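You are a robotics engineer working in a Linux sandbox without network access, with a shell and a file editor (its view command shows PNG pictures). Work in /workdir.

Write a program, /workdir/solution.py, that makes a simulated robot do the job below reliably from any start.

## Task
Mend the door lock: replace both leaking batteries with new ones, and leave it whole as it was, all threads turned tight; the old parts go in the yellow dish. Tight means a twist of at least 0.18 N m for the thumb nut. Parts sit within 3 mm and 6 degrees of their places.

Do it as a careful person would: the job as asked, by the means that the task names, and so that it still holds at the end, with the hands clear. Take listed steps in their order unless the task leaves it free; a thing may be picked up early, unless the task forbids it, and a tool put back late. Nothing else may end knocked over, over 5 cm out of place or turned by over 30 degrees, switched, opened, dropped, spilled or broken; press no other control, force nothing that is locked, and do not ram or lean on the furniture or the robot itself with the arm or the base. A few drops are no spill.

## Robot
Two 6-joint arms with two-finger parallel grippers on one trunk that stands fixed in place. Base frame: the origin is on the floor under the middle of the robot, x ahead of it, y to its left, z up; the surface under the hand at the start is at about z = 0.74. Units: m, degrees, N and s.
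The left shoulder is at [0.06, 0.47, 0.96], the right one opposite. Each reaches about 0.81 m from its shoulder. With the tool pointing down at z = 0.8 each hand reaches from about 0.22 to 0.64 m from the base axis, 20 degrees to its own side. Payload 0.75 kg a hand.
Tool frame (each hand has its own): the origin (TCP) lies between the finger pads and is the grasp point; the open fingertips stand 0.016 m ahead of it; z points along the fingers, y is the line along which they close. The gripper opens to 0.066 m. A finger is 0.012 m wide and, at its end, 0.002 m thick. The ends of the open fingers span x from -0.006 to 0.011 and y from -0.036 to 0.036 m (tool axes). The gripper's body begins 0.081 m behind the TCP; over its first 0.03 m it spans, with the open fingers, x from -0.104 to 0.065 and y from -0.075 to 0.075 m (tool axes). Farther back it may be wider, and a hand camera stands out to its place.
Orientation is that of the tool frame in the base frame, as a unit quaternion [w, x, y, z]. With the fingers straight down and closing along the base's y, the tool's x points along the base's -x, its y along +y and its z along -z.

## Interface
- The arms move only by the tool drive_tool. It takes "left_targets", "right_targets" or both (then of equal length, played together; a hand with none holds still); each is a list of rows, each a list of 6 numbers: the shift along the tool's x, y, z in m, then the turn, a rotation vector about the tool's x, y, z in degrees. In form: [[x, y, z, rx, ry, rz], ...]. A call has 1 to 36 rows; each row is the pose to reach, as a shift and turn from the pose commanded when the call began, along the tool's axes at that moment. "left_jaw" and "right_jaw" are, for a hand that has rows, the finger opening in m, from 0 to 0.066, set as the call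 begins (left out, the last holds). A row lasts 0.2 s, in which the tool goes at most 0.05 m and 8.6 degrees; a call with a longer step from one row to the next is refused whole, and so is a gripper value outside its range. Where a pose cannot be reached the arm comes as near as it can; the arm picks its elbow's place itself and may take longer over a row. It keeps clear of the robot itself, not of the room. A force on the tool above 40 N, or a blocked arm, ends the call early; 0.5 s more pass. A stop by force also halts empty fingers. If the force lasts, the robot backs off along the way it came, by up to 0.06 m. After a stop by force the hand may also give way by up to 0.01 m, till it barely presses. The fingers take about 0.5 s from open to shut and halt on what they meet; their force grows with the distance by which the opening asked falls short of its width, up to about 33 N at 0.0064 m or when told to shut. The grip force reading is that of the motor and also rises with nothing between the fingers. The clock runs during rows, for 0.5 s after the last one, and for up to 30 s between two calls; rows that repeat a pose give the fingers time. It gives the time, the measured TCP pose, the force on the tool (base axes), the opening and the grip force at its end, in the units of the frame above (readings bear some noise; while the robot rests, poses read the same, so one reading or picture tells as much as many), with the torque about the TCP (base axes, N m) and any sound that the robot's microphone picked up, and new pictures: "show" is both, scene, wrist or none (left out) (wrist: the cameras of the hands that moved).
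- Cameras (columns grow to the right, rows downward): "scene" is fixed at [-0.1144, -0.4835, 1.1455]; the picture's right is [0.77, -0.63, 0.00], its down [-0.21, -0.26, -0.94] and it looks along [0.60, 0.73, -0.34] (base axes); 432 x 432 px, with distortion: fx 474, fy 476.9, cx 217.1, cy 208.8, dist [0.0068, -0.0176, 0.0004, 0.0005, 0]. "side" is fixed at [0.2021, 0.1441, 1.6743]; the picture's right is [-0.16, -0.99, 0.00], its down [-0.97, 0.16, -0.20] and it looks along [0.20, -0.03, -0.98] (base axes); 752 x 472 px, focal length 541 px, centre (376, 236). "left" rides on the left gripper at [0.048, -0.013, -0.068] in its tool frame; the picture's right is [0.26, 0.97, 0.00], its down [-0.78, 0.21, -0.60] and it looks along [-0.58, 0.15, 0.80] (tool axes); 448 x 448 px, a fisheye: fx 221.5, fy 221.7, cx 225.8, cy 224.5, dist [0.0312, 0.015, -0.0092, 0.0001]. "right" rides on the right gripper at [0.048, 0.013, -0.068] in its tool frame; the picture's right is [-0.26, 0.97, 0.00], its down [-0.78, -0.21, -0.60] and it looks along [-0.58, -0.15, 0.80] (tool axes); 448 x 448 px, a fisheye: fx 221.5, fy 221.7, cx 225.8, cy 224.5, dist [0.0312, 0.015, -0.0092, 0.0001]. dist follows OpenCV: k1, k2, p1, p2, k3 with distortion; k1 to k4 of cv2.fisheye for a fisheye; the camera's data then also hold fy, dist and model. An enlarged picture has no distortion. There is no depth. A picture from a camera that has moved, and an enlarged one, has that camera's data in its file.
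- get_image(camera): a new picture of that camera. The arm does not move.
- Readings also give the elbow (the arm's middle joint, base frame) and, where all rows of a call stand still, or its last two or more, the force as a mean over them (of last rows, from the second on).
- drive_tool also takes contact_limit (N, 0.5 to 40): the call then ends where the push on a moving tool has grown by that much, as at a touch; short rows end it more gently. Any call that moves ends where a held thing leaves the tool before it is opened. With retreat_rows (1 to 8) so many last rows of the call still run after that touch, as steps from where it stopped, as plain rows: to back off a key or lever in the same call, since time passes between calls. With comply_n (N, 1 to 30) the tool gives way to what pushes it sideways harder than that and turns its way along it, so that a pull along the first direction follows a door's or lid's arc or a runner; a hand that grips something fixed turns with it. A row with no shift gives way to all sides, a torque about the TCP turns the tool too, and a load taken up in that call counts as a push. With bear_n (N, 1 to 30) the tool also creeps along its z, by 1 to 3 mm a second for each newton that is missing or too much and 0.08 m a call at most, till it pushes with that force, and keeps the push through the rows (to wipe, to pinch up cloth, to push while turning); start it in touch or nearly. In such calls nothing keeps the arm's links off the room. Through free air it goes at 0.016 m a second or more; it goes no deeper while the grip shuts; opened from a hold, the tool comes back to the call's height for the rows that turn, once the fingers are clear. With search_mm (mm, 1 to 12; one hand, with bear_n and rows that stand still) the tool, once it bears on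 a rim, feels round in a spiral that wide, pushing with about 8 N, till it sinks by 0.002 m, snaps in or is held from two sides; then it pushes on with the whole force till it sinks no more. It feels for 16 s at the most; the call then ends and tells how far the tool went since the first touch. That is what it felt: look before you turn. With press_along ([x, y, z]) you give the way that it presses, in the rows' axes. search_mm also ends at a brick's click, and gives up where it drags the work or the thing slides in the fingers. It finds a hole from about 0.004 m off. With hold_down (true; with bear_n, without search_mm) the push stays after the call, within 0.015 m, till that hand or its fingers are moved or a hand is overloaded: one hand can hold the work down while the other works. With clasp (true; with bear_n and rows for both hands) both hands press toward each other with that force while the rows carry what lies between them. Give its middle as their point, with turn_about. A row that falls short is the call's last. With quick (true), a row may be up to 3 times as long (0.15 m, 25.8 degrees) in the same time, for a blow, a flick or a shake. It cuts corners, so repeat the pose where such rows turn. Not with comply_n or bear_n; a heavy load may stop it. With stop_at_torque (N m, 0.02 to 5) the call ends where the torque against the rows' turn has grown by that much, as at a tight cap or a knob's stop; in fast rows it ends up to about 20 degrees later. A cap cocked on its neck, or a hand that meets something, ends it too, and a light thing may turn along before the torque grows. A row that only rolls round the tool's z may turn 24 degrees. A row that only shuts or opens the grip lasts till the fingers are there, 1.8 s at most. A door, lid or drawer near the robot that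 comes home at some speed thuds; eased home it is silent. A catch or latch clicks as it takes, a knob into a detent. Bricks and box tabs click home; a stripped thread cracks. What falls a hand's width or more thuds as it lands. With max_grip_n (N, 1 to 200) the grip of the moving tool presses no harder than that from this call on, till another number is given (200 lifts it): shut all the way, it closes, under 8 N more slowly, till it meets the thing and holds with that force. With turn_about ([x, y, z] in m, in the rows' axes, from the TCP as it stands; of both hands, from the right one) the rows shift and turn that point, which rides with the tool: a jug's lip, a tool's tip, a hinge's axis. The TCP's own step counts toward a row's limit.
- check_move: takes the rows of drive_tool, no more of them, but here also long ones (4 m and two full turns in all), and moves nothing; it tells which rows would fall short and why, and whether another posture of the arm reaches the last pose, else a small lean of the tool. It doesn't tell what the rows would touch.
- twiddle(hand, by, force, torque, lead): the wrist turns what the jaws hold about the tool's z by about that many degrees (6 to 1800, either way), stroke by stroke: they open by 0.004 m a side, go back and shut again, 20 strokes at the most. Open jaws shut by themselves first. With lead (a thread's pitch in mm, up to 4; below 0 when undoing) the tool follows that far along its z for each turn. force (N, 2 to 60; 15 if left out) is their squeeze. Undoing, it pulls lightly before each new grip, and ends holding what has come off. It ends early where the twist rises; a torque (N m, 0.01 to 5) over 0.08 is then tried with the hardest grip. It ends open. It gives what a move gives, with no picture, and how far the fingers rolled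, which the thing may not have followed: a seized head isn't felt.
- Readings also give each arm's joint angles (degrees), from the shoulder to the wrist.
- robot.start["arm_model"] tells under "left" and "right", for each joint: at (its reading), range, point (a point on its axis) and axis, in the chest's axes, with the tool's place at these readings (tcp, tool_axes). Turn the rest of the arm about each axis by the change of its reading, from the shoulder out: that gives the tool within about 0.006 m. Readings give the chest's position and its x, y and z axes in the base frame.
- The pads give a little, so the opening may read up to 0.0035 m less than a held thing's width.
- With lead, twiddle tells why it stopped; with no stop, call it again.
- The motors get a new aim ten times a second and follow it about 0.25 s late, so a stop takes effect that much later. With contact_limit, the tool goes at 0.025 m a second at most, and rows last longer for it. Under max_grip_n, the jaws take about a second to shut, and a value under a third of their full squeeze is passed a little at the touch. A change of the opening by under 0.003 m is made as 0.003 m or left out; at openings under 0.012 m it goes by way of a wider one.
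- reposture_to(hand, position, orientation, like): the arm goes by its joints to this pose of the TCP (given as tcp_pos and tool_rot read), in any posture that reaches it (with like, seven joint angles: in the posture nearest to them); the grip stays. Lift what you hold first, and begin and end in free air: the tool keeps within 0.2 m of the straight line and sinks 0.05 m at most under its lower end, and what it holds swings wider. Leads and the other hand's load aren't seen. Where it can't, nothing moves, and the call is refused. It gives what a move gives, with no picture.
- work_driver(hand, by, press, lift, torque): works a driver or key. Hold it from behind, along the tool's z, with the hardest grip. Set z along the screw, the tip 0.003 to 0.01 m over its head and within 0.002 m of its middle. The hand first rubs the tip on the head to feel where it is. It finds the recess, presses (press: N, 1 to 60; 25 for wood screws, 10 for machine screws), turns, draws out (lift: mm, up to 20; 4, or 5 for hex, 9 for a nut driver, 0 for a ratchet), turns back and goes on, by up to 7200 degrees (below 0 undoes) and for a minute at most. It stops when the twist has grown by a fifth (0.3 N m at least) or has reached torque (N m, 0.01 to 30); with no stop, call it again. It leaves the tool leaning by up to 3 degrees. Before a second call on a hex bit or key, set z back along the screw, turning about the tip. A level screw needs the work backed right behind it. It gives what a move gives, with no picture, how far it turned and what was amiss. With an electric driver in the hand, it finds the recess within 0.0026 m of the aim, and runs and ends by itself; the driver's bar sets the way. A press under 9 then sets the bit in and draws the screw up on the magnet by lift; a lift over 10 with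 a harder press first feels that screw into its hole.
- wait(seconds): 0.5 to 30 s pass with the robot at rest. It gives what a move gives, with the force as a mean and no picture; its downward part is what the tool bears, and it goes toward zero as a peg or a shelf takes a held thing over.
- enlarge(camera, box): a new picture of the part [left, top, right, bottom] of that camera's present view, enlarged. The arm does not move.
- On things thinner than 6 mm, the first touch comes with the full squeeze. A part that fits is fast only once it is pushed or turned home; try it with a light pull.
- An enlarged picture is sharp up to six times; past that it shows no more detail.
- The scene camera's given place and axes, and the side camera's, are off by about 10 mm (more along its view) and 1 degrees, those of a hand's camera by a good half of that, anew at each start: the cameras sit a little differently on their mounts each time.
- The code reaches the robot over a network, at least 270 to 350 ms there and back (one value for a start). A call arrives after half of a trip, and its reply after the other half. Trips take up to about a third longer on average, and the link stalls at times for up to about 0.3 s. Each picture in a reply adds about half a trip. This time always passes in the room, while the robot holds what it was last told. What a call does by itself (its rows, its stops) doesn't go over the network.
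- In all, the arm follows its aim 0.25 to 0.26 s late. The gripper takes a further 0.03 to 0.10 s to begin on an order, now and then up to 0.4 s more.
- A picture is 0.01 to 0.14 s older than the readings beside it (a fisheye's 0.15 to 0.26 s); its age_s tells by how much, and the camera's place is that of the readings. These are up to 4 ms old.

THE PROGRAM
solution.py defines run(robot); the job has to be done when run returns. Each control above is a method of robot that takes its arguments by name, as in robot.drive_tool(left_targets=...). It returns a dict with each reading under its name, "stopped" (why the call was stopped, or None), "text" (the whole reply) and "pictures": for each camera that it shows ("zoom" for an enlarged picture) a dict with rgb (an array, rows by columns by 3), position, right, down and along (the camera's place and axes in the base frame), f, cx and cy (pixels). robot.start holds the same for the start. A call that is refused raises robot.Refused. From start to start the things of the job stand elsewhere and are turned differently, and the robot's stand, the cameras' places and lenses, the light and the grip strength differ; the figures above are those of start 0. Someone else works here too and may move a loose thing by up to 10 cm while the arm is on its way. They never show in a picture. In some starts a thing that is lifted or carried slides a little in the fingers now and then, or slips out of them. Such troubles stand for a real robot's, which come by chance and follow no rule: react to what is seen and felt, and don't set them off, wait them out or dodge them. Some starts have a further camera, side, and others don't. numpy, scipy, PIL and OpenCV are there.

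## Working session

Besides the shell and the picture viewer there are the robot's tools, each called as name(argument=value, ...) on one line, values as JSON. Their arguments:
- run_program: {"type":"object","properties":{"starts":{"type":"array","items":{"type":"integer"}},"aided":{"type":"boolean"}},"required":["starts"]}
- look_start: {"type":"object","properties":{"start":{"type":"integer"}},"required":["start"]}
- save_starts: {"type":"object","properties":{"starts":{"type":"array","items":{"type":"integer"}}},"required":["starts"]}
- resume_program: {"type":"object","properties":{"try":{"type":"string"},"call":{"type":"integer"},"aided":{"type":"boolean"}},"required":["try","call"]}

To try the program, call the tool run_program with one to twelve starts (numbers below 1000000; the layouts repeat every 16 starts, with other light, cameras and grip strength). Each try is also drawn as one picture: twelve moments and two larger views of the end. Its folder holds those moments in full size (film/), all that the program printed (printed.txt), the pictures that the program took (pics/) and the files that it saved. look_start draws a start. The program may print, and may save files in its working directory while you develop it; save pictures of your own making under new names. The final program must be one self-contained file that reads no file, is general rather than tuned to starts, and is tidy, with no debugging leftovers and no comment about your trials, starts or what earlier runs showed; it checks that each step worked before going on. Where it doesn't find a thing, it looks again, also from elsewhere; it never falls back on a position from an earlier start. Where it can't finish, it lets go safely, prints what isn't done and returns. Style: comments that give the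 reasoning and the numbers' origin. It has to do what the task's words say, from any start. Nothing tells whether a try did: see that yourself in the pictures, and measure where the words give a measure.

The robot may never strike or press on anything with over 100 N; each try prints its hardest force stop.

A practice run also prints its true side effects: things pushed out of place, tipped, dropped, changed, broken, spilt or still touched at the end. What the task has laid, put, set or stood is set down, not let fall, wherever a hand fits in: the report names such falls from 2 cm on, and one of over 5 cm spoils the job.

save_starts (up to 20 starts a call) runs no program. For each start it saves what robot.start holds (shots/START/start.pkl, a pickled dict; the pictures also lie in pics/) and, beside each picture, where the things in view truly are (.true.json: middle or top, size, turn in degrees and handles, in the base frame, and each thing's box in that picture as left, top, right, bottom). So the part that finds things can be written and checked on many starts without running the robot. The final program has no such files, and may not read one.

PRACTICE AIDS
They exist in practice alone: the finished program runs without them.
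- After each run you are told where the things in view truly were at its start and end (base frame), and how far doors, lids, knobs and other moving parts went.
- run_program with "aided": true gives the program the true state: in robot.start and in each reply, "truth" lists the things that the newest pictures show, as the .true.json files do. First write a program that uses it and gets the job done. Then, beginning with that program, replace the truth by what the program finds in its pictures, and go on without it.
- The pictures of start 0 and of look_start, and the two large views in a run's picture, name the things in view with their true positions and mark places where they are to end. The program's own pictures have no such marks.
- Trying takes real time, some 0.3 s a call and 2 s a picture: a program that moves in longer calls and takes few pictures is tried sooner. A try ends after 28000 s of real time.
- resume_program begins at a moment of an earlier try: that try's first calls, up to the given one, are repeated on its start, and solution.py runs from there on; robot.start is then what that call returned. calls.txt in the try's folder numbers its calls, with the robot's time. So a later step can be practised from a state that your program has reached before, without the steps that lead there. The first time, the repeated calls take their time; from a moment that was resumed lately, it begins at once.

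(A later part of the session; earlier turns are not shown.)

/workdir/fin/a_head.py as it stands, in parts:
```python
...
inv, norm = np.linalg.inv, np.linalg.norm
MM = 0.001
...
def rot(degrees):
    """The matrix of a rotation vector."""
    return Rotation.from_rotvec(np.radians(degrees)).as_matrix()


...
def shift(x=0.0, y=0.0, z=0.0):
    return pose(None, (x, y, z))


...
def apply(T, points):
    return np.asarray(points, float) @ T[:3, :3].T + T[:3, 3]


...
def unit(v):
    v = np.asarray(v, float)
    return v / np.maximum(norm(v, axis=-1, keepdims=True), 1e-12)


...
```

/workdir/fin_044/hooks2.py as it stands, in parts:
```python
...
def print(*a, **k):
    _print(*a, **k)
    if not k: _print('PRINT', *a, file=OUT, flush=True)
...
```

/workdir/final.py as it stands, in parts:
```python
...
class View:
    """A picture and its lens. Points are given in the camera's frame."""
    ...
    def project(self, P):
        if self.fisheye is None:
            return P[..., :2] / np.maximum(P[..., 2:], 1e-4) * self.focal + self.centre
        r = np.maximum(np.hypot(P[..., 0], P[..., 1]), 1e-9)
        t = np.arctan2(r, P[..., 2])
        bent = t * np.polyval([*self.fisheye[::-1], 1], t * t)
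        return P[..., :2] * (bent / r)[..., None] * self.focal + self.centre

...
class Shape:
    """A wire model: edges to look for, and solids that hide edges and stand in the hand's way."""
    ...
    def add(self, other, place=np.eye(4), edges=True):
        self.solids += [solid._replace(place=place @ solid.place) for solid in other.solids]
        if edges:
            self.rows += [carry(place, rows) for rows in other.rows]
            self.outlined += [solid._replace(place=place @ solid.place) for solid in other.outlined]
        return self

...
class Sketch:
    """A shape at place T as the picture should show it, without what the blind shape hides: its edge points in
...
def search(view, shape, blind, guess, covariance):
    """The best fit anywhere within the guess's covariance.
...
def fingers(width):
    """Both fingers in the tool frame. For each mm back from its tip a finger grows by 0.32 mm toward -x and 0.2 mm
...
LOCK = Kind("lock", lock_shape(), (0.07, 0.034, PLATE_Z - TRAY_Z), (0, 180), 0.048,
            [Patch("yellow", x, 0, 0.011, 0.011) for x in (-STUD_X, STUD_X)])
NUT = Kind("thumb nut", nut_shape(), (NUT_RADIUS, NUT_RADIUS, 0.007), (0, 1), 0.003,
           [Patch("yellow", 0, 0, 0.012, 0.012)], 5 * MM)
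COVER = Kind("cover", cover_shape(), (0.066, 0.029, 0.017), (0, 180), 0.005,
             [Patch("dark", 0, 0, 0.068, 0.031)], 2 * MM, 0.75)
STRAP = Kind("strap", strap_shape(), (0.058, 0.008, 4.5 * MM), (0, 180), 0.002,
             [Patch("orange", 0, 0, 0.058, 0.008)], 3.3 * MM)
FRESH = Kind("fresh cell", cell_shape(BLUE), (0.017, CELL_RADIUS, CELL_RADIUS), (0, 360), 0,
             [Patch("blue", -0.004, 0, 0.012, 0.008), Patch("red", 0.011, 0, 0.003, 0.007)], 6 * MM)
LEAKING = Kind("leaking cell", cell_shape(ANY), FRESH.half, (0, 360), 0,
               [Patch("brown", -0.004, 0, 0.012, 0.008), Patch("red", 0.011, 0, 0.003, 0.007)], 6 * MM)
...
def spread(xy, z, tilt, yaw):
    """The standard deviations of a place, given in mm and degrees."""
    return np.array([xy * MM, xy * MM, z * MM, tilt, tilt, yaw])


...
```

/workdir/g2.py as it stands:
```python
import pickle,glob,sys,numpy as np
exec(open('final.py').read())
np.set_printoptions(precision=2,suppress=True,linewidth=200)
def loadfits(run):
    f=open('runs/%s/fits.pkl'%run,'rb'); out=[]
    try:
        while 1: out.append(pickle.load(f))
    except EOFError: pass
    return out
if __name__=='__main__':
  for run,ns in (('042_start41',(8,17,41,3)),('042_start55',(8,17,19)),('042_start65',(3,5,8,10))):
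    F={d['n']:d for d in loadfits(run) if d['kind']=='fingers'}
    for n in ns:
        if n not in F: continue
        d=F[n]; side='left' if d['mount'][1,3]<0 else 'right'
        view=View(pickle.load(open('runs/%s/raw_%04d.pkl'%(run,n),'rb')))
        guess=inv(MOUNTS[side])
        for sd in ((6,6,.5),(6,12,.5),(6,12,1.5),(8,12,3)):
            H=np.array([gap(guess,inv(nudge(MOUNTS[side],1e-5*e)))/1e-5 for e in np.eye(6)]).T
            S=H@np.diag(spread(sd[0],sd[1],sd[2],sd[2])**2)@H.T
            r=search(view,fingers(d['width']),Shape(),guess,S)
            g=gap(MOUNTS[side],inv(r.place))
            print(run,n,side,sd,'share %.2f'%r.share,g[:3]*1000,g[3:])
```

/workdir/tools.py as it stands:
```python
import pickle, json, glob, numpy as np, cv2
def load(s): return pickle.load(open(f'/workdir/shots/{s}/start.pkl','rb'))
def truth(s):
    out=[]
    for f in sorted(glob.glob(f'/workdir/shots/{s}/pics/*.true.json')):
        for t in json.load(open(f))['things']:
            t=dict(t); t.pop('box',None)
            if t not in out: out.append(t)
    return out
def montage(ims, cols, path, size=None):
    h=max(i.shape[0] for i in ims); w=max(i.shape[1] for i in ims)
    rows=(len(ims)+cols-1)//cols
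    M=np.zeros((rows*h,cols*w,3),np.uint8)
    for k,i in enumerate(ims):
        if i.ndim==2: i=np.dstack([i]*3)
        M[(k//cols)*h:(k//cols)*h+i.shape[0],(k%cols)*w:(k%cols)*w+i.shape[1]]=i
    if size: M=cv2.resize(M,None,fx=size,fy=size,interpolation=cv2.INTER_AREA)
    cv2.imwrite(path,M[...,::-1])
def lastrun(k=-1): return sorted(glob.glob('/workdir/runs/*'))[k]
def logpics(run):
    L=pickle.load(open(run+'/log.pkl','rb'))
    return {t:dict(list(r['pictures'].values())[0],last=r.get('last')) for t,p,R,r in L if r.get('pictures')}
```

View /workdir/m.png

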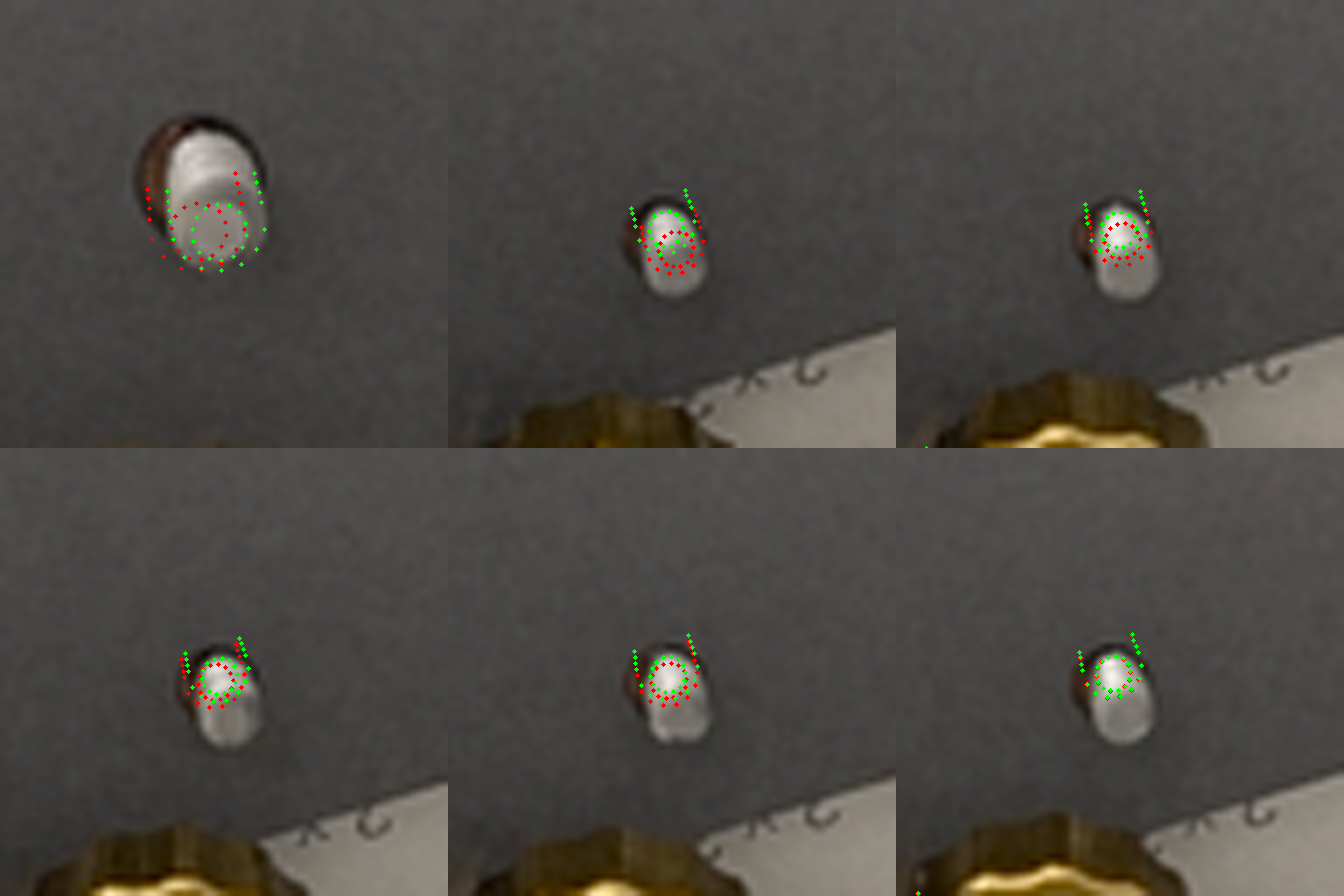

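```bash
cd /workdir; cat > i6.py <<'E'
import sys,pickle,cv2,numpy as np
from g2 import *
from tools import montage
K={k.name:k for k in (NUT,COVER,STRAP,FRESH,LEAKING)}
cases=[]
for run in sorted(glob.glob('runs/04[45]_start*')):
    run=run[5:]; F=loadfits(run)
    for i,d in enumerate(F):
        if d['kind']=='lock' and F[i-1]['kind']=='thumb nut' and F[i-1]['held'] and F[i-1]['n']==d['n']-1 and any(p[0]=='cover' for p in d['parts']) and d['n']>300:
            cases.append((run,d,F[i-1]))
pickle.dump(cases,open('studs.pkl','wb')); print(len(cases))
E
python3 i6.py; cat > i7.py <<'E'
import sys,pickle,cv2,numpy as np
from g2 import *
K={k.name:k for k in (NUT,COVER,STRAP,FRESH,LEAKING)}
cases=pickle.load(open('studs.pkl','rb')); ims=[]
def shapes(d,nut):
    own=Shape().add(LOCK.shape)
    for name,place in d['parts']: own.add(K[name].shape,place,name==NUT.name)
    return own,Shape().add(fingers(d['width']),inv(d['mount']),False).add(NUT.shape,nut['found'],False)
if __name__=='__main__':
  for run,d,nut in cases:
    view=View(pickle.load(open('runs/%s/raw_%04d.pkl'%(run,d['n']-1),'rb')))
    own,blind=shapes(d,nut)
    pic=pickle.load(open('runs/%s/raw_%04d.pkl'%(run,d['n']-1),'rb'))
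    r=search(view,own,blind,d['guess'],d['S'])
    s=min((1,-1),key=lambda s:norm(apply(d['found'],[s*.05,0,.04])-nut['found'][:3,3])); tip=[s*.05,0,.043]
    print(run,d['n'],'wide %.2f close %.2f n %d'%(d['share'],r.share,r.count),(apply(inv(d['found'])@r.place,tip)-tip)*1000,'guess',(apply(inv(r.place)@d['guess'],tip)-tip)*1000)
    c=view.project(apply(r.place,[s*.05,0,.04])); x0,y0=np.maximum((c-40).astype(int),0); k=2
    im=np.clip((view.image/255.)**.75*255,0,255).astype('u1')[y0:y0+80,x0:x0+80]
    im=cv2.resize(im,None,fx=k,fy=k,interpolation=cv2.INTER_CUBIC)
    for T,col in ((d['found'],(255,0,0)),(r.place,(0,255,0))):
        for u in Sketch(view,own,T,blind).pixels: cv2.circle(im,tuple(np.round((u-[x0,y0]+.5)*k).astype(int)),1,col,-1)
    cv2.putText(im,run[2:3]+run[-2:]+' %d'%d['n'],(2,12),0,.4,(255,255,0),1)
    ims.append(im)
  while len(ims)%9: ims.append(ims[0]*0)
  cv2.imwrite('m.png',np.vstack([np.hstack(ims[i:i+9]) for i in range(0,len(ims),9)])[...,::-1])
E
python3 i7.py
```

```text
48
044_start41 380 wide 0.93 close 0.90 n 51 [-0.32 -0.07  0.05] guess [0.44 0.19 0.22]
044_start41 465 wide 0.89 close 0.85 n 39 [-0.36 -0.11  0.04] guess [ 0.54 -0.36 -0.01]
044_start44 382 wide 0.91 close 0.85 n 38 [-0.21  0.03 -0.07] guess [ 0.78 -0.3  -0.37]
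044_start44 480 wide 0.93 close 0.86 n 41 [-0.28  0.05  0.22] guess [0.69 0.93 0.08]
044_start57 392 wide 0.88 close 0.89 n 43 [-0.17 -0.05  0.04] guess [ 0.49 -0.26 -0.14]
044_start57 483 wide 0.91 close 0.85 n 40 [-0.04 -0.11  0.3 ] guess [0.64 0.07 0.09]
044_start58 459 wide 0.85 close 0.88 n 31 [0.2  0.14 0.4 ] guess [ 0.1   0.76 -0.02]
044_start58 547 wide 0.86 close 0.85 n 48 [-0.1   0.13  0.03] guess [ 1.61 -0.17 -0.08]
044_start59 373 wide 0.83 close 0.84 n 39 [-0.04 -0.12  0.54] guess [ 0.53 -0.54 -0.79]
044_start59 522 wide 0.93 close 0.84 n 45 [ 0.09 -0.07  0.76] guess [-0.05 -0.54 -0.23]
044_start60 365 wide 0.90 close 0.91 n 37 [-0.06  0.1  -0.14] guess [ 0.2  -0.55 -0.47]
044_start60 454 wide 0.95 close 0.89 n 40 [-0.01 -0.07  0.71] guess [ 0.48 -0.33 -0.11]
044_start61 405 wide 0.90 close 0.86 n 41 [-0.3  -0.03 -0.17] guess [ 1.1  -0.56 -0.28]
044_start61 500 wide 0.93 close 0.82 n 35 [-0.09 -0.21  0.33] guess [0.11 0.23 0.18]
044_start63 402 wide 0.92 close 0.83 n 39 [ 0.11 -0.11  0.15] guess [ 0.16 -0.36 -0.39]
044_start63 502 wide 0.91 close 0.92 n 37 [ 0.22 -0.11  0.91] guess [ 0.46 -1.1  -0.33]
044_start66 423 wide 0.93 close 0.84 n 36 [ 0.79  0.62 -0.51] guess [ 0.81  0.8  -0.09]
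044_start66 518 wide 0.93 close 0.88 n 34 [ 0.   -0.06  0.42] guess [ 0.46 -0.78 -0.09]
044_start67 463 wide 0.92 close 0.91 n 48 [-0.29  0.02 -0.07] guess [0.39 0.04 0.05]
044_start67 594 wide 0.87 close 0.86 n 44 [ 0.15 -0.07  0.19] guess [0.91 0.72 0.33]
044_start69 416 wide 0.90 close 0.87 n 36 [ 0.08 -0.06  0.53] guess [ 0.92  0.86 -0.11]
044_start69 513 wide 0.93 close 0.94 n 41 [-0.06  0.02  0.3 ] guess [ 0.45  0.08 -0.09]
045_start58 422 wide 0.81 close 0.85 n 33 [0.09 0.11 0.36] guess [0.63 0.74 0.1 ]
045_start58 511 wide 0.71 close 0.84 n 51 [-3.49  0.08  0.39] guess [ 1.7  -0.41 -0.12]
045_start58 545 wide 0.74 close 0.66 n 51 [-0.26  0.23  0.15] guess [-0.62 -0.26  0.06]
045_start58 599 wide 0.78 close 0.64 n 53 [-0.25  0.33  0.41] guess [-0.1   0.12 -0.3 ]
045_start58 636 wide 0.77 close 0.64 n 51 [-0.28  0.25  0.14] guess [-0.17 -0.13  0.03]
045_start58 679 wide 0.74 close 0.66 n 51 [-0.23 -0.34 -0.01] guess [0.35 0.06 0.15]
045_start58 715 wide 0.76 close 0.64 n 51 [-0.28 -0.51  0.04] guess [0.28 0.31 0.09]
045_start58 755 wide 0.72 close 0.68 n 52 [-0.43 -0.24 -0.06] guess [0.44 0.28 0.19]
045_start61 439 wide 0.91 close 0.85 n 38 [-0.2  -0.08 -0.08] guess [ 0.26  0.04 -0.4 ]
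045_start61 558 wide 0.93 close 0.85 n 38 [-0.23 -0.01  0.16] guess [ 0.38 -0.71 -0.11]
045_start63 368 wide 0.92 close 0.85 n 40 [ 0.04 -0.11  0.18] guess [ 0.51 -0.16 -0.43]
045_start63 461 wide 0.85 close 0.84 n 37 [ 0.08 -0.19  0.26] guess [ 0.29 -0.21 -0.05]
045_start68 402 wide 0.85 close 0.87 n 32 [-0.02  0.08  0.47] guess [ 0.69 -0.56 -0.49]
045_start68 494 wide 0.85 close 0.84 n 50 [-0.34  0.05  0.08] guess [0.6  0.65 0.04]
045_start70 363 wide 0.77 close 0.93 n 46 [ 0.15 -0.17 -0.18] guess [-0.48 -0.51 -0.21]
045_start70 456 wide 0.83 close 0.93 n 40 [-0.04  0.09  0.06] guess [ 0.34 -0.38 -0.21]
045_start71 426 wide 0.93 close 0.93 n 37 [-0.06 -0.12  0.25] guess [ 0.59 -0.35 -0.05]
045_start71 513 wide 0.93 close 0.92 n 32 [-0.14  0.06 -0.18] guess [ 0.89  0.97 -0.1 ]
045_start72 395 wide 0.88 close 0.85 n 40 [-0.23 -0.01 -0.47] guess [ 0.09 -0.2  -0.28]
045_start72 490 wide 0.91 close 0.82 n 34 [-0.29  0.05  0.09] guess [ 0.46 -0.75 -0.19]
045_start73 488 wide 0.90 close 0.90 n 41 [-0.22 -0.07 -0.  ] guess [ 0.79 -0.88 -0.34]
045_start73 590 wide 0.95 close 0.86 n 41 [ 0.06 -0.12  0.31] guess [ 0.61 -0.31  0.1 ]
045_start74 407 wide 0.89 close 0.85 n 42 [-0.01  0.1   0.5 ] guess [ 0.7   0.2  -0.09]
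045_start74 496 wide 0.90 close 0.78 n 43 [-0.04 -0.28  0.88] guess [ 1.39 -0.52 -0.08]
045_start75 399 wide 0.89 close 0.83 n 37 [-0.09  0.15 -0.53] guess [-0.09 -0.8  -0.43]
045_start75 517 wide 0.90 close 0.86 n 40 [0.01 0.1  0.57] guess [ 0.3  -1.19 -0.59]
```

View /workdir/m.png

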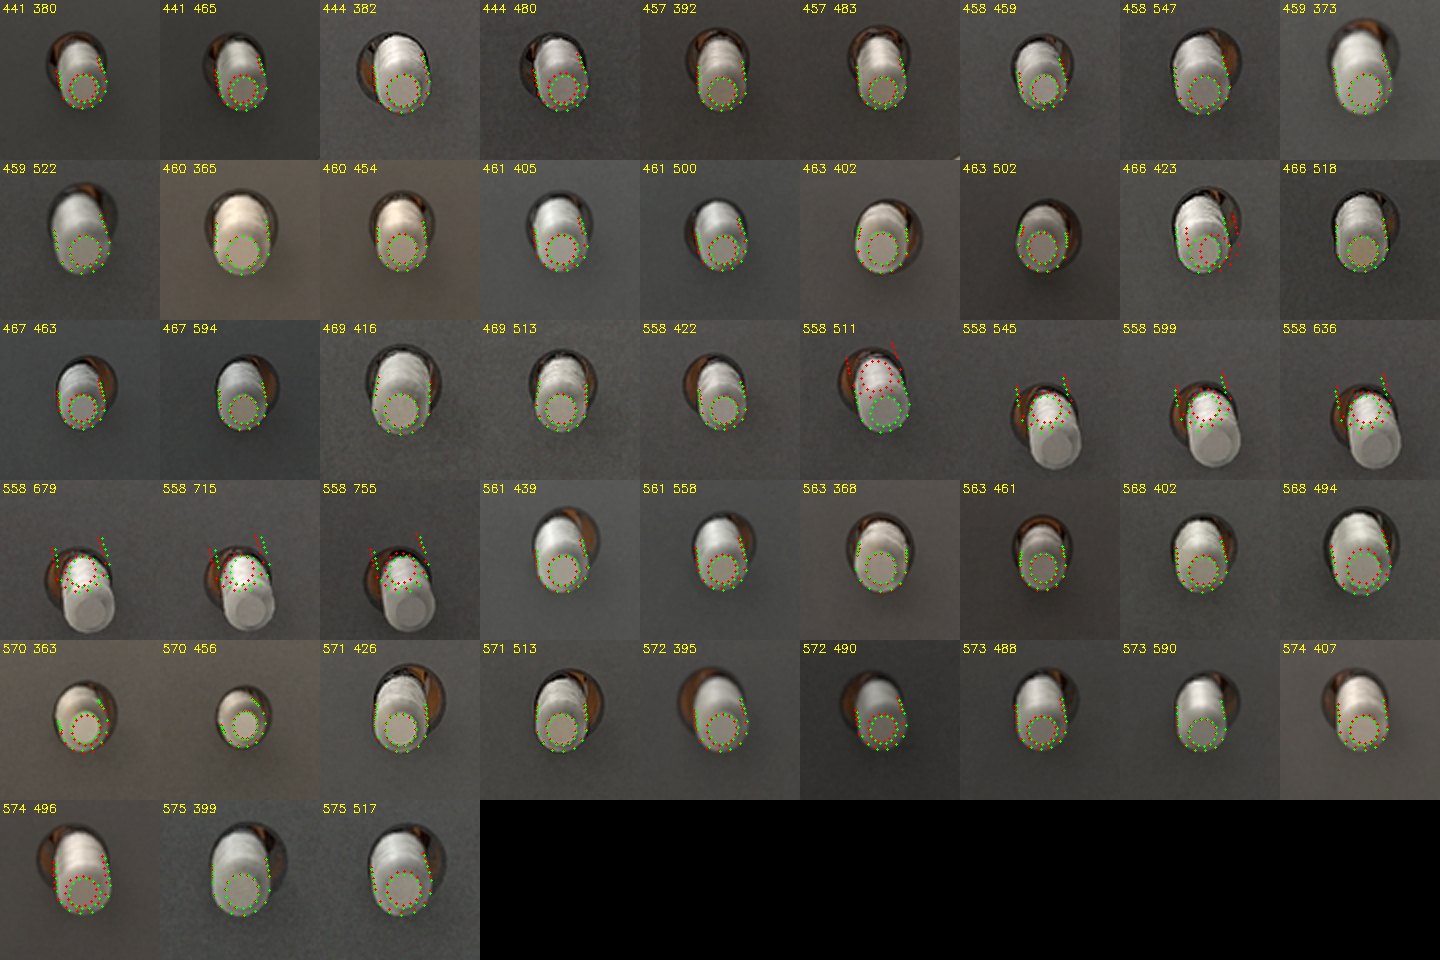

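```bash
cd /workdir; cat > i8.py <<'E'
from i7 import *
rng=np.random.default_rng(1); bad=0; tot=0
for run,d,nut in cases:
    view=View(pickle.load(open('runs/%s/raw_%04d.pkl'%(run,d['n']-1),'rb')))
    own,blind=shapes(d,nut)
    s=min((1,-1),key=lambda s:norm(apply(d['found'],[s*.05,0,.04])-nut['found'][:3,3])); tip=[s*.05,0,.043]
    S=0.3*d['S']+np.diag(spread(2,0,0,0)**2)
    r=search(view,own,blind,d['found'],S); e=(apply(inv(d['found'])@r.place,tip)-tip)*1000
    out=[]
    for k in range(6):
        a=k*60; g=r.place@shift(*(3.5*MM*rot([0,0,a])@X))
        r2=search(view,own,blind,g,S); p,q=apply(r2.place,tip),apply(r.place,tip)
        out.append(norm(np.cross(unit(q),p))*1000); tot+=1; bad+=out[-1]>0.7
    print(run,d['n'],'%.2f'%r.share,e,np.array(out))
print(bad,tot)
E
python3 i8.py
```

```text
044_start41 380 0.90 [-0.36 -0.04 -0.1 ] [0.01 0.   0.01 0.01 0.01 0.01]
044_start41 465 0.85 [-0.39 -0.11 -0.02] [0.01 0.   0.01 0.01 0.01 0.01]
044_start44 382 0.85 [-0.19 -0.01  0.09] [0.   0.   0.01 0.01 0.01 0.01]
044_start44 480 0.86 [-0.34  0.09  0.01] [0.01 0.01 0.01 0.01 0.   0.  ]
044_start57 392 0.89 [-0.18 -0.04  0.01] [0.   0.   0.01 0.01 0.01 0.01]
044_start57 483 0.85 [-0.16 -0.06 -0.03] [0.01 0.   0.01 0.01 0.01 0.01]
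044_start58 459 0.88 [0.1  0.16 0.05] [0.01 0.   0.   0.01 0.   0.01]
044_start58 547 0.85 [-0.14  0.13 -0.06] [0.   0.01 0.01 0.01 0.   0.  ]
044_start59 373 0.84 [-0.09 -0.02  0.21] [0.   0.   0.01 0.01 0.01 0.01]
044_start59 522 0.84 [-0.04  0.11  0.1 ] [0.01 0.01 0.01 0.   0.   0.  ]
044_start60 365 0.91 [-0.03  0.02  0.11] [0.   0.   0.   0.   0.01 0.  ]
044_start60 454 0.90 [-0.12  0.1   0.02] [0.   0.01 0.01 0.01 0.   0.01]
044_start61 405 0.86 [-0.27 -0.06  0.02] [0.   0.   0.   0.01 0.01 0.01]
044_start61 500 0.82 [-0.18 -0.16 -0.02] [0.01 0.   0.01 0.01 0.01 0.01]
044_start63 402 0.83 [ 0.11 -0.1   0.12] [0.   0.   0.   0.01 0.01 0.01]
044_start63 502 0.92 [ 0.18 -0.01  0.23] [0.01 0.01 0.   0.01 0.01 0.01]
044_start66 423 0.84 [0.91 0.47 0.07] [0.01 0.01 0.   0.   0.   0.01]
044_start66 518 0.88 [-0.08  0.04  0.04] [0.01 0.01 0.01 0.01 0.01 0.01]
044_start67 463 0.91 [-0.29  0.02 -0.05] [0.01 0.   0.01 0.01 0.01 0.01]
044_start67 594 0.87 [ 0.09 -0.04 -0.06] [0.01 0.   0.   0.01 0.01 0.01]
044_start69 416 0.87 [0.06 0.08 0.08] [0. 0. 0. 0. 0. 0.]
044_start69 513 0.94 [-0.09  0.09  0.03] [0.   0.01 0.01 0.   0.   0.  ]
045_start58 422 0.85 [-0.01  0.14  0.01] [0.01 0.01 0.01 0.01 0.01 0.01]
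045_start58 511 0.84 [-3.62  0.08  0.02] [0.   0.01 0.01 0.01 0.01 0.  ]
045_start58 545 0.84 [-4.24  0.12  0.06] [3.76 0.01 0.01 0.01 0.01 0.  ]
045_start58 599 0.69 [-0.27 -0.28  0.08] [0.59 0.65 0.01 3.82 0.9  0.02]
045_start58 636 0.70 [-0.29 -0.33 -0.03] [0.02 0.01 0.08 3.85 0.02 0.02]
045_start58 679 0.68 [-0.24 -0.34 -0.04] [0.02 0.02 1.45 3.99 0.01 0.02]
045_start58 715 0.85 [-4.33 -0.01  0.11] [0.   3.84 0.01 0.01 0.01 3.84]
045_start58 755 0.68 [-0.43 -0.24 -0.05] [0.01 0.01 0.01 3.9  0.01 0.01]
045_start61 439 0.85 [-0.17 -0.12  0.09] [0.01 0.01 0.   0.01 0.01 0.01]
045_start61 558 0.85 [-0.28  0.02 -0.01] [0.01 0.   0.01 0.01 0.01 0.01]
045_start63 368 0.85 [ 0.04 -0.1   0.15] [0.   0.   0.   0.01 0.01 0.01]
045_start63 461 0.84 [ 0.05 -0.15  0.02] [0.01 0.01 0.   0.01 0.01 0.01]
045_start68 402 0.87 [-0.12  0.11  0.12] [0.01 0.   0.   0.01 0.   0.01]
045_start68 494 0.84 [-0.37  0.05 -0.  ] [0.   0.   0.   0.01 0.01 0.  ]
045_start70 363 0.93 [ 0.17 -0.2   0.03] [0.01 0.   0.   0.   0.01 0.01]
045_start70 456 0.93 [-0.05  0.1   0.03] [0.01 0.01 0.01 0.01 0.01 0.01]
045_start71 426 0.93 [-0.08 -0.06  0.01] [0. 0. 0. 0. 0. 0.]
045_start71 513 0.92 [-0.11  0.01  0.06] [0.01 0.01 0.   0.   0.01 0.01]
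045_start72 395 0.85 [-0.15 -0.13  0.06] [0.   0.   0.01 0.01 0.   0.01]
045_start72 490 0.80 [-0.32  0.07  0.02] [0.01 0.   0.01 0.01 0.01 0.01]
045_start73 488 0.90 [-0.22 -0.07  0.03] [0.   0.   0.   0.01 0.01 0.01]
045_start73 590 0.86 [-0.07 -0.06 -0.05] [0.01 0.   0.01 0.01 0.01 0.01]
045_start74 407 0.85 [-0.15  0.17  0.03] [0.01 0.   0.01 0.01 0.01 0.01]
045_start74 496 0.83 [-0.4  -0.22  0.04] [4.08 4.04 0.01 0.01 0.01 4.08]
045_start75 399 0.83 [-0.05 -0.01  0.07] [0. 0. 0. 0. 0. 0.]
045_start75 517 0.86 [-0.05  0.21  0.14] [0.   0.01 0.   0.   0.   0.  ]
12 288
```

```bash
cd /workdir; for s in 61 73; do grep -B32 -A3 "fresh cell did not go in" runs/045_start$s/log.txt | cut -c1-170 | grep -v "tray \|cell rest\|yellow dish"; echo; done
```

```text
lower True l #289 t 663 p [485.3 157.9 775.5] err [1.7 0.7 0.7] rot [0.1 0.1 0.2] w 27.0 F [-10.7, 7.4, -1.7] q6 -113
      shut l #290 t 665 p [485.7 157.3 776.3]  w 15.5 F [-2.0, 1.4, 0.6] q6 -113
lifts True l #291 t 667 p [486.8 156.4 792.5]  w 15.5 F [9.6, -8.0, -0.6] q6 -113
   see #293 l fresh cell share 0.89 n 47 chi 0 moved [ 0.1  0.1 -0.3] [-0.  -0.4  0. ]
      probe fresh cell  0.89 [ 0.1  0.1 -0.3] [-0.  -0.4  0. ] obj 61
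   see #293 l fresh cell share 0.89 n 47 chi 0 moved [ 0.1  0.1 -0.3] [-0.  -0.4  0. ]
   see #295 l fresh cell share 0.86 n 47 chi 0 moved [-0.1 -0.  -0.3] [-0.  -0.1  0.2]
      probe fresh cell  0.86 [-0.1 -0.  -0.3] [-0.  -0.1  0.2] obj 2
   see #296 l lock       share 0.94 n 434 chi 5 moved [ 0.7 -3.  -0. ] [-0.2 -0.1  0.2]
    settle l #297 t 677 p [317.9 128.6 834. ] err [ 0.3 -0.5  1. ] rot [-0.4  0.2  0.3] w 15.5 F [-4.4, 4.7, -1.0] q6 -135
    settle l #298 t 678 p [317.8 128.8 807.8] err [ 0.1 -0.4  0.7] rot [-0.   0.1  0.2] w 15.5 F [3.9, -6.7, -0.2] q6 -135
   see #299 l fresh cell share 0.84 n 47 chi 0 moved [-0.  -0.  -0.1] [-0.  -0.3  0.2]
      probe fresh cell  0.84 [-0.  -0.  -0.1] [-0.  -0.3  0.2] obj 2
   see #300 l lock       share 0.91 n 342 chi 1 moved [0.3 0.  0.2] [ 0.1 -0.1  0.1]
    settle l #300 t 678 p [317.8 128.9 807.6] err [ 0.1 -0.1  0.6] rot [0.  0.1 0.1] w 15.5 F [3.9, -6.7, -0.2] q6 -135
      push l #301 t 683 p [317.9 129.5 798.4] err [ 0.2  0.5 -1.3] rot [ 0. -0.  0.] w 15.5 F [2.2, -3.2, 4.4] q6 -135
      push l #302 t 685 p [318.5 128.6 792.7] err [ 0.8 -0.4  2.3] rot [-0.2 -0.1  0.1] w 15.5 F [-0.4, 0.8, 10.9] q6 -135
      push l #303 t 687 p [318.8 128.7 791.7] err [ 0.9 -0.3  7. ] rot [-0.3 -0.2  0.1] w 15.5 F [0.2, -0.4, 20.0] q6 -135
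      push l #304 t 690 p [318.9 128.5 791.7] err [ 1.  -0.5 10. ] rot [-0.2 -0.3  0.1] w 15.5 F [-6.3, 7.9, 21.3] q6 -134
      push l #305 t 692 p [319.1 128.3 791.6] err [ 1.2 -0.7 11.9] rot [-0.3 -0.4  0.3] w 15.5 F [-4.2, 6.8, 28.2] q6 -134
      push l #306 t 695 p [316.7 129.6 795.6] err [-0.7  1.1 -0.7] rot [-0.  -0.1  0. ] w 15.5 F [8.6, -11.7, -5.1] q6 -124
      push l #307 t 697 p [316.8 128.1 800.2] err [-0.3 -0.4 -0. ] rot [ 0.  -0.1  0.2] w 15.5 F [7.7, -10.5, -5.9] q6 -121
      push l #308 t 699 p [318.2 128.3 799.8] err [-0.9  0.  -0.7] rot [ 0.3 -0.1 -0. ] w 15.5 F [-9.2, 10.6, 1.3] q6 -134
      push l #309 t 701 p [317.5 127.6 801.1] err [-1.6 -0.7 -0.5] rot [ 0.1  0.2 -0.1] w 15.5 F [5.9, -8.0, -5.5] q6 -134
lifts True l #310 t 703 p [318.  126.5 814.5]  w 15.5 F [1.3, -2.7, -1.9] q6 -134
   see #312 l lock       share 0.95 n 401 chi 0 moved [0.1 0.3 0.1] [ 0.1 -0.1  0. ]
      probe lock  0.95 [0.1 0.3 0.1] [ 0.1 -0.1  0. ] obj 39
   cheapest 1.03 [[0.304, 0.038, 0.746], 0, 0]
   see #315 l fresh cell share 0.91 n 47 chi 0 moved [-0.1 -0.  -0.1] [-0.  -0.1  0.2]
      probe fresh cell  0.91 [-0.1 -0.  -0.1] [-0.  -0.1  0.2] obj 2
lower True l #319 t 721 p [304.2  37.2 767.8] err [ 1.3 -0.7  2.3] rot [-0.2 -0.4  0. ] w 15.5 F [4.2, -6.1, 2.5] q6 -120
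   see #322 l fresh cell share 0.86 n 74 chi 3 moved [-0.5  0.3  2. ] [-0.  -0.4  0.3]
PRINT Trying again, as the fresh cell did not go in.
   cheapest 0.15 ['left', 0, 0, 0, 0]

   see #314 l fresh cell share 0.82 n 48 chi 0 moved [-0.1 -0.   0. ] [0.  0.8 0.1]
      probe fresh cell  0.82 [-0.1 -0.   0. ] [0.  0.8 0.1] obj 12
   see #314 l fresh cell share 0.82 n 48 chi 0 moved [-0.1 -0.   0. ] [0.  0.8 0.1]
   see #315 l lock       share 0.95 n 443 chi 0 moved [ 0.9 -0.2  0.5] [-0.1 -0.  -0.2]
    settle l #317 t 707 p [370.7 313.7 833.5] err [0.8 1.  0.3] rot [ 0.1  0.  -0.1] w 15.5 F [-1.9, 0.9, -3.1] q6 -150
    settle l #319 t 711 p [370.7 312.9 809. ] err [0.6 0.1 1.8] rot [-0.  -0.2 -0.2] w 15.5 F [-3.8, 1.8, -0.7] q6 -150
   see #320 l fresh cell share 0.84 n 48 chi 0 moved [0.2 0.  0.3] [-0.  -0.4 -0. ]
      probe fresh cell  0.84 [0.2 0.  0.3] [-0.  -0.4 -0. ] obj 3
   see #321 l lock       share 0.94 n 374 chi 1 moved [-0.1 -0.4 -0.2] [-0.1 -0.   0. ]
    settle l #323 t 715 p [369.5 312.7 808.6] err [-0.4 -0.1  1.5] rot [-0.   0.1  0.1] w 15.5 F [0.3, 0.2, -0.4] q6 -150
      push l #324 t 718 p [370.4 312.7 800.9] err [ 0.4 -0.1  0.2] rot [-0.2 -0.1  0.1] w 15.5 F [0.4, -0.5, 5.4] q6 -150
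      push l #325 t 720 p [370.9 312.7 794. ] err [ 0.8 -0.2  1.1] rot [-0.2 -0.1 -0.2] w 15.5 F [1.0, -0.4, 6.1] q6 -150
      push l #326 t 722 p [370.8 312.7 789.5] err [ 0.7 -0.2  3.5] rot [-0.1 -0.  -0.3] w 15.5 F [-2.6, 3.1, 16.0] q6 -150
      push l #327 t 724 p [371.1 312.7 789.2] err [ 1.  -0.1  7.7] rot [-0.1 -0.2 -0.2] w 15.5 F [-5.6, 2.9, 30.1] q6 -149
      push l #328 t 727 p [371.4 312.6 789.1] err [ 1.2 -0.2  9.9] rot [-0.2 -0.4 -0.2] w 15.5 F [-7.1, 2.5, 34.9] q6 -149
   #329 drive_tool: stopped in row 9 (left hand): the force on the tool passed its limit at 40 N (the readings are from after the stop); the commanded pose is now the mea
      push l #329 t 730 p [371.2 312.4 789.4] err [ 1.  -0.4 12.3] rot [-0.2 -0.5 -0.1] w 15.5 F [-0.4, 0.7, 7.5] q6 -149
      push l #330 t 732 p [369.3 312.3 791. ] err [-0.2 -0.2 -3. ] rot [-0.2  0.5  0.8] w 15.5 F [10.0, -7.9, -10.3] q6 -135
      push l #331 t 737 p [370.1 313.8 797.9] err [3.  1.2 1.1] rot [-0.6 -0.4  0.8] w 15.5 F [9.3, -8.2, -7.4] q6 -80
      push l #332 t 741 p [372.4 314.3 798.1] err [3.3 1.8 0.3] rot [-0.1 -0.2  0.6] w 15.5 F [-8.8, 3.4, 3.3] q6 -131
      push l #333 t 744 p [376.6 314.9 800.2] err [5.3 2.5 1.8] rot [-0.2 -0.6  0.9] w 15.5 F [-11.5, 7.7, 5.4] q6 -149
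      push l #334 t 750 p [369.7 314.1 798.1] err [2.6 1.5 0.3] rot [-0.5 -0.2  0.7] w 15.5 F [9.6, -8.8, -6.5] q6 -82
      push l #335 t 756 p [374.5 314.3 799.3] err [ 3.2  1.8 -0. ] rot [-0.1 -0.3  0.8] w 15.5 F [-11.3, 5.5, 2.7] q6 -149
lifts True l #336 t 758 p [377.1 315.  812.9]  w 15.5 F [2.3, -2.2, -1.3] q6 -149
   see #338 l lock       share 0.94 n 337 chi 0 moved [0.4 0.7 0.1] [-0.1 -0.  -0.1]
      probe lock  0.94 [0.4 0.7 0.1] [-0.1 -0.  -0.1] obj 223
   cheapest 1.79 [[0.476, 0.386, 0.746], 300, 0]
   see #342 l fresh cell share 0.89 n 48 chi 0 moved [ 0.2 -0.  -0.4] [-0.  -0.4  0.1]
      probe fresh cell  0.89 [ 0.2 -0.  -0.4] [-0.  -0.4  0.1] obj 97
   see #342 l fresh cell share 0.89 n 48 chi 0 moved [ 0.2 -0.  -0.4] [-0.  -0.4  0.1]
lower True l #346 t 785 p [476.9 386.9 767.9] err [ 1.8 -0.4  1.2] rot [-0.2 -0.3  0.1] w 15.5 F [5.8, -2.1, 0.8] q6 126
   see #349 l fresh cell share 0.89 n 74 chi 1 moved [0.2 0.4 1.1] [ 0.   0.1 -0.2]
PRINT Trying again, as the fresh cell did not go in.
   cheapest 0.12 ['left', 0, 0, 0, 0]
   see #353 l fresh cell share 0.88 n 74 chi 0 moved [ 0.2  0.1 -0.2] [ 0. -0. -0.]
```

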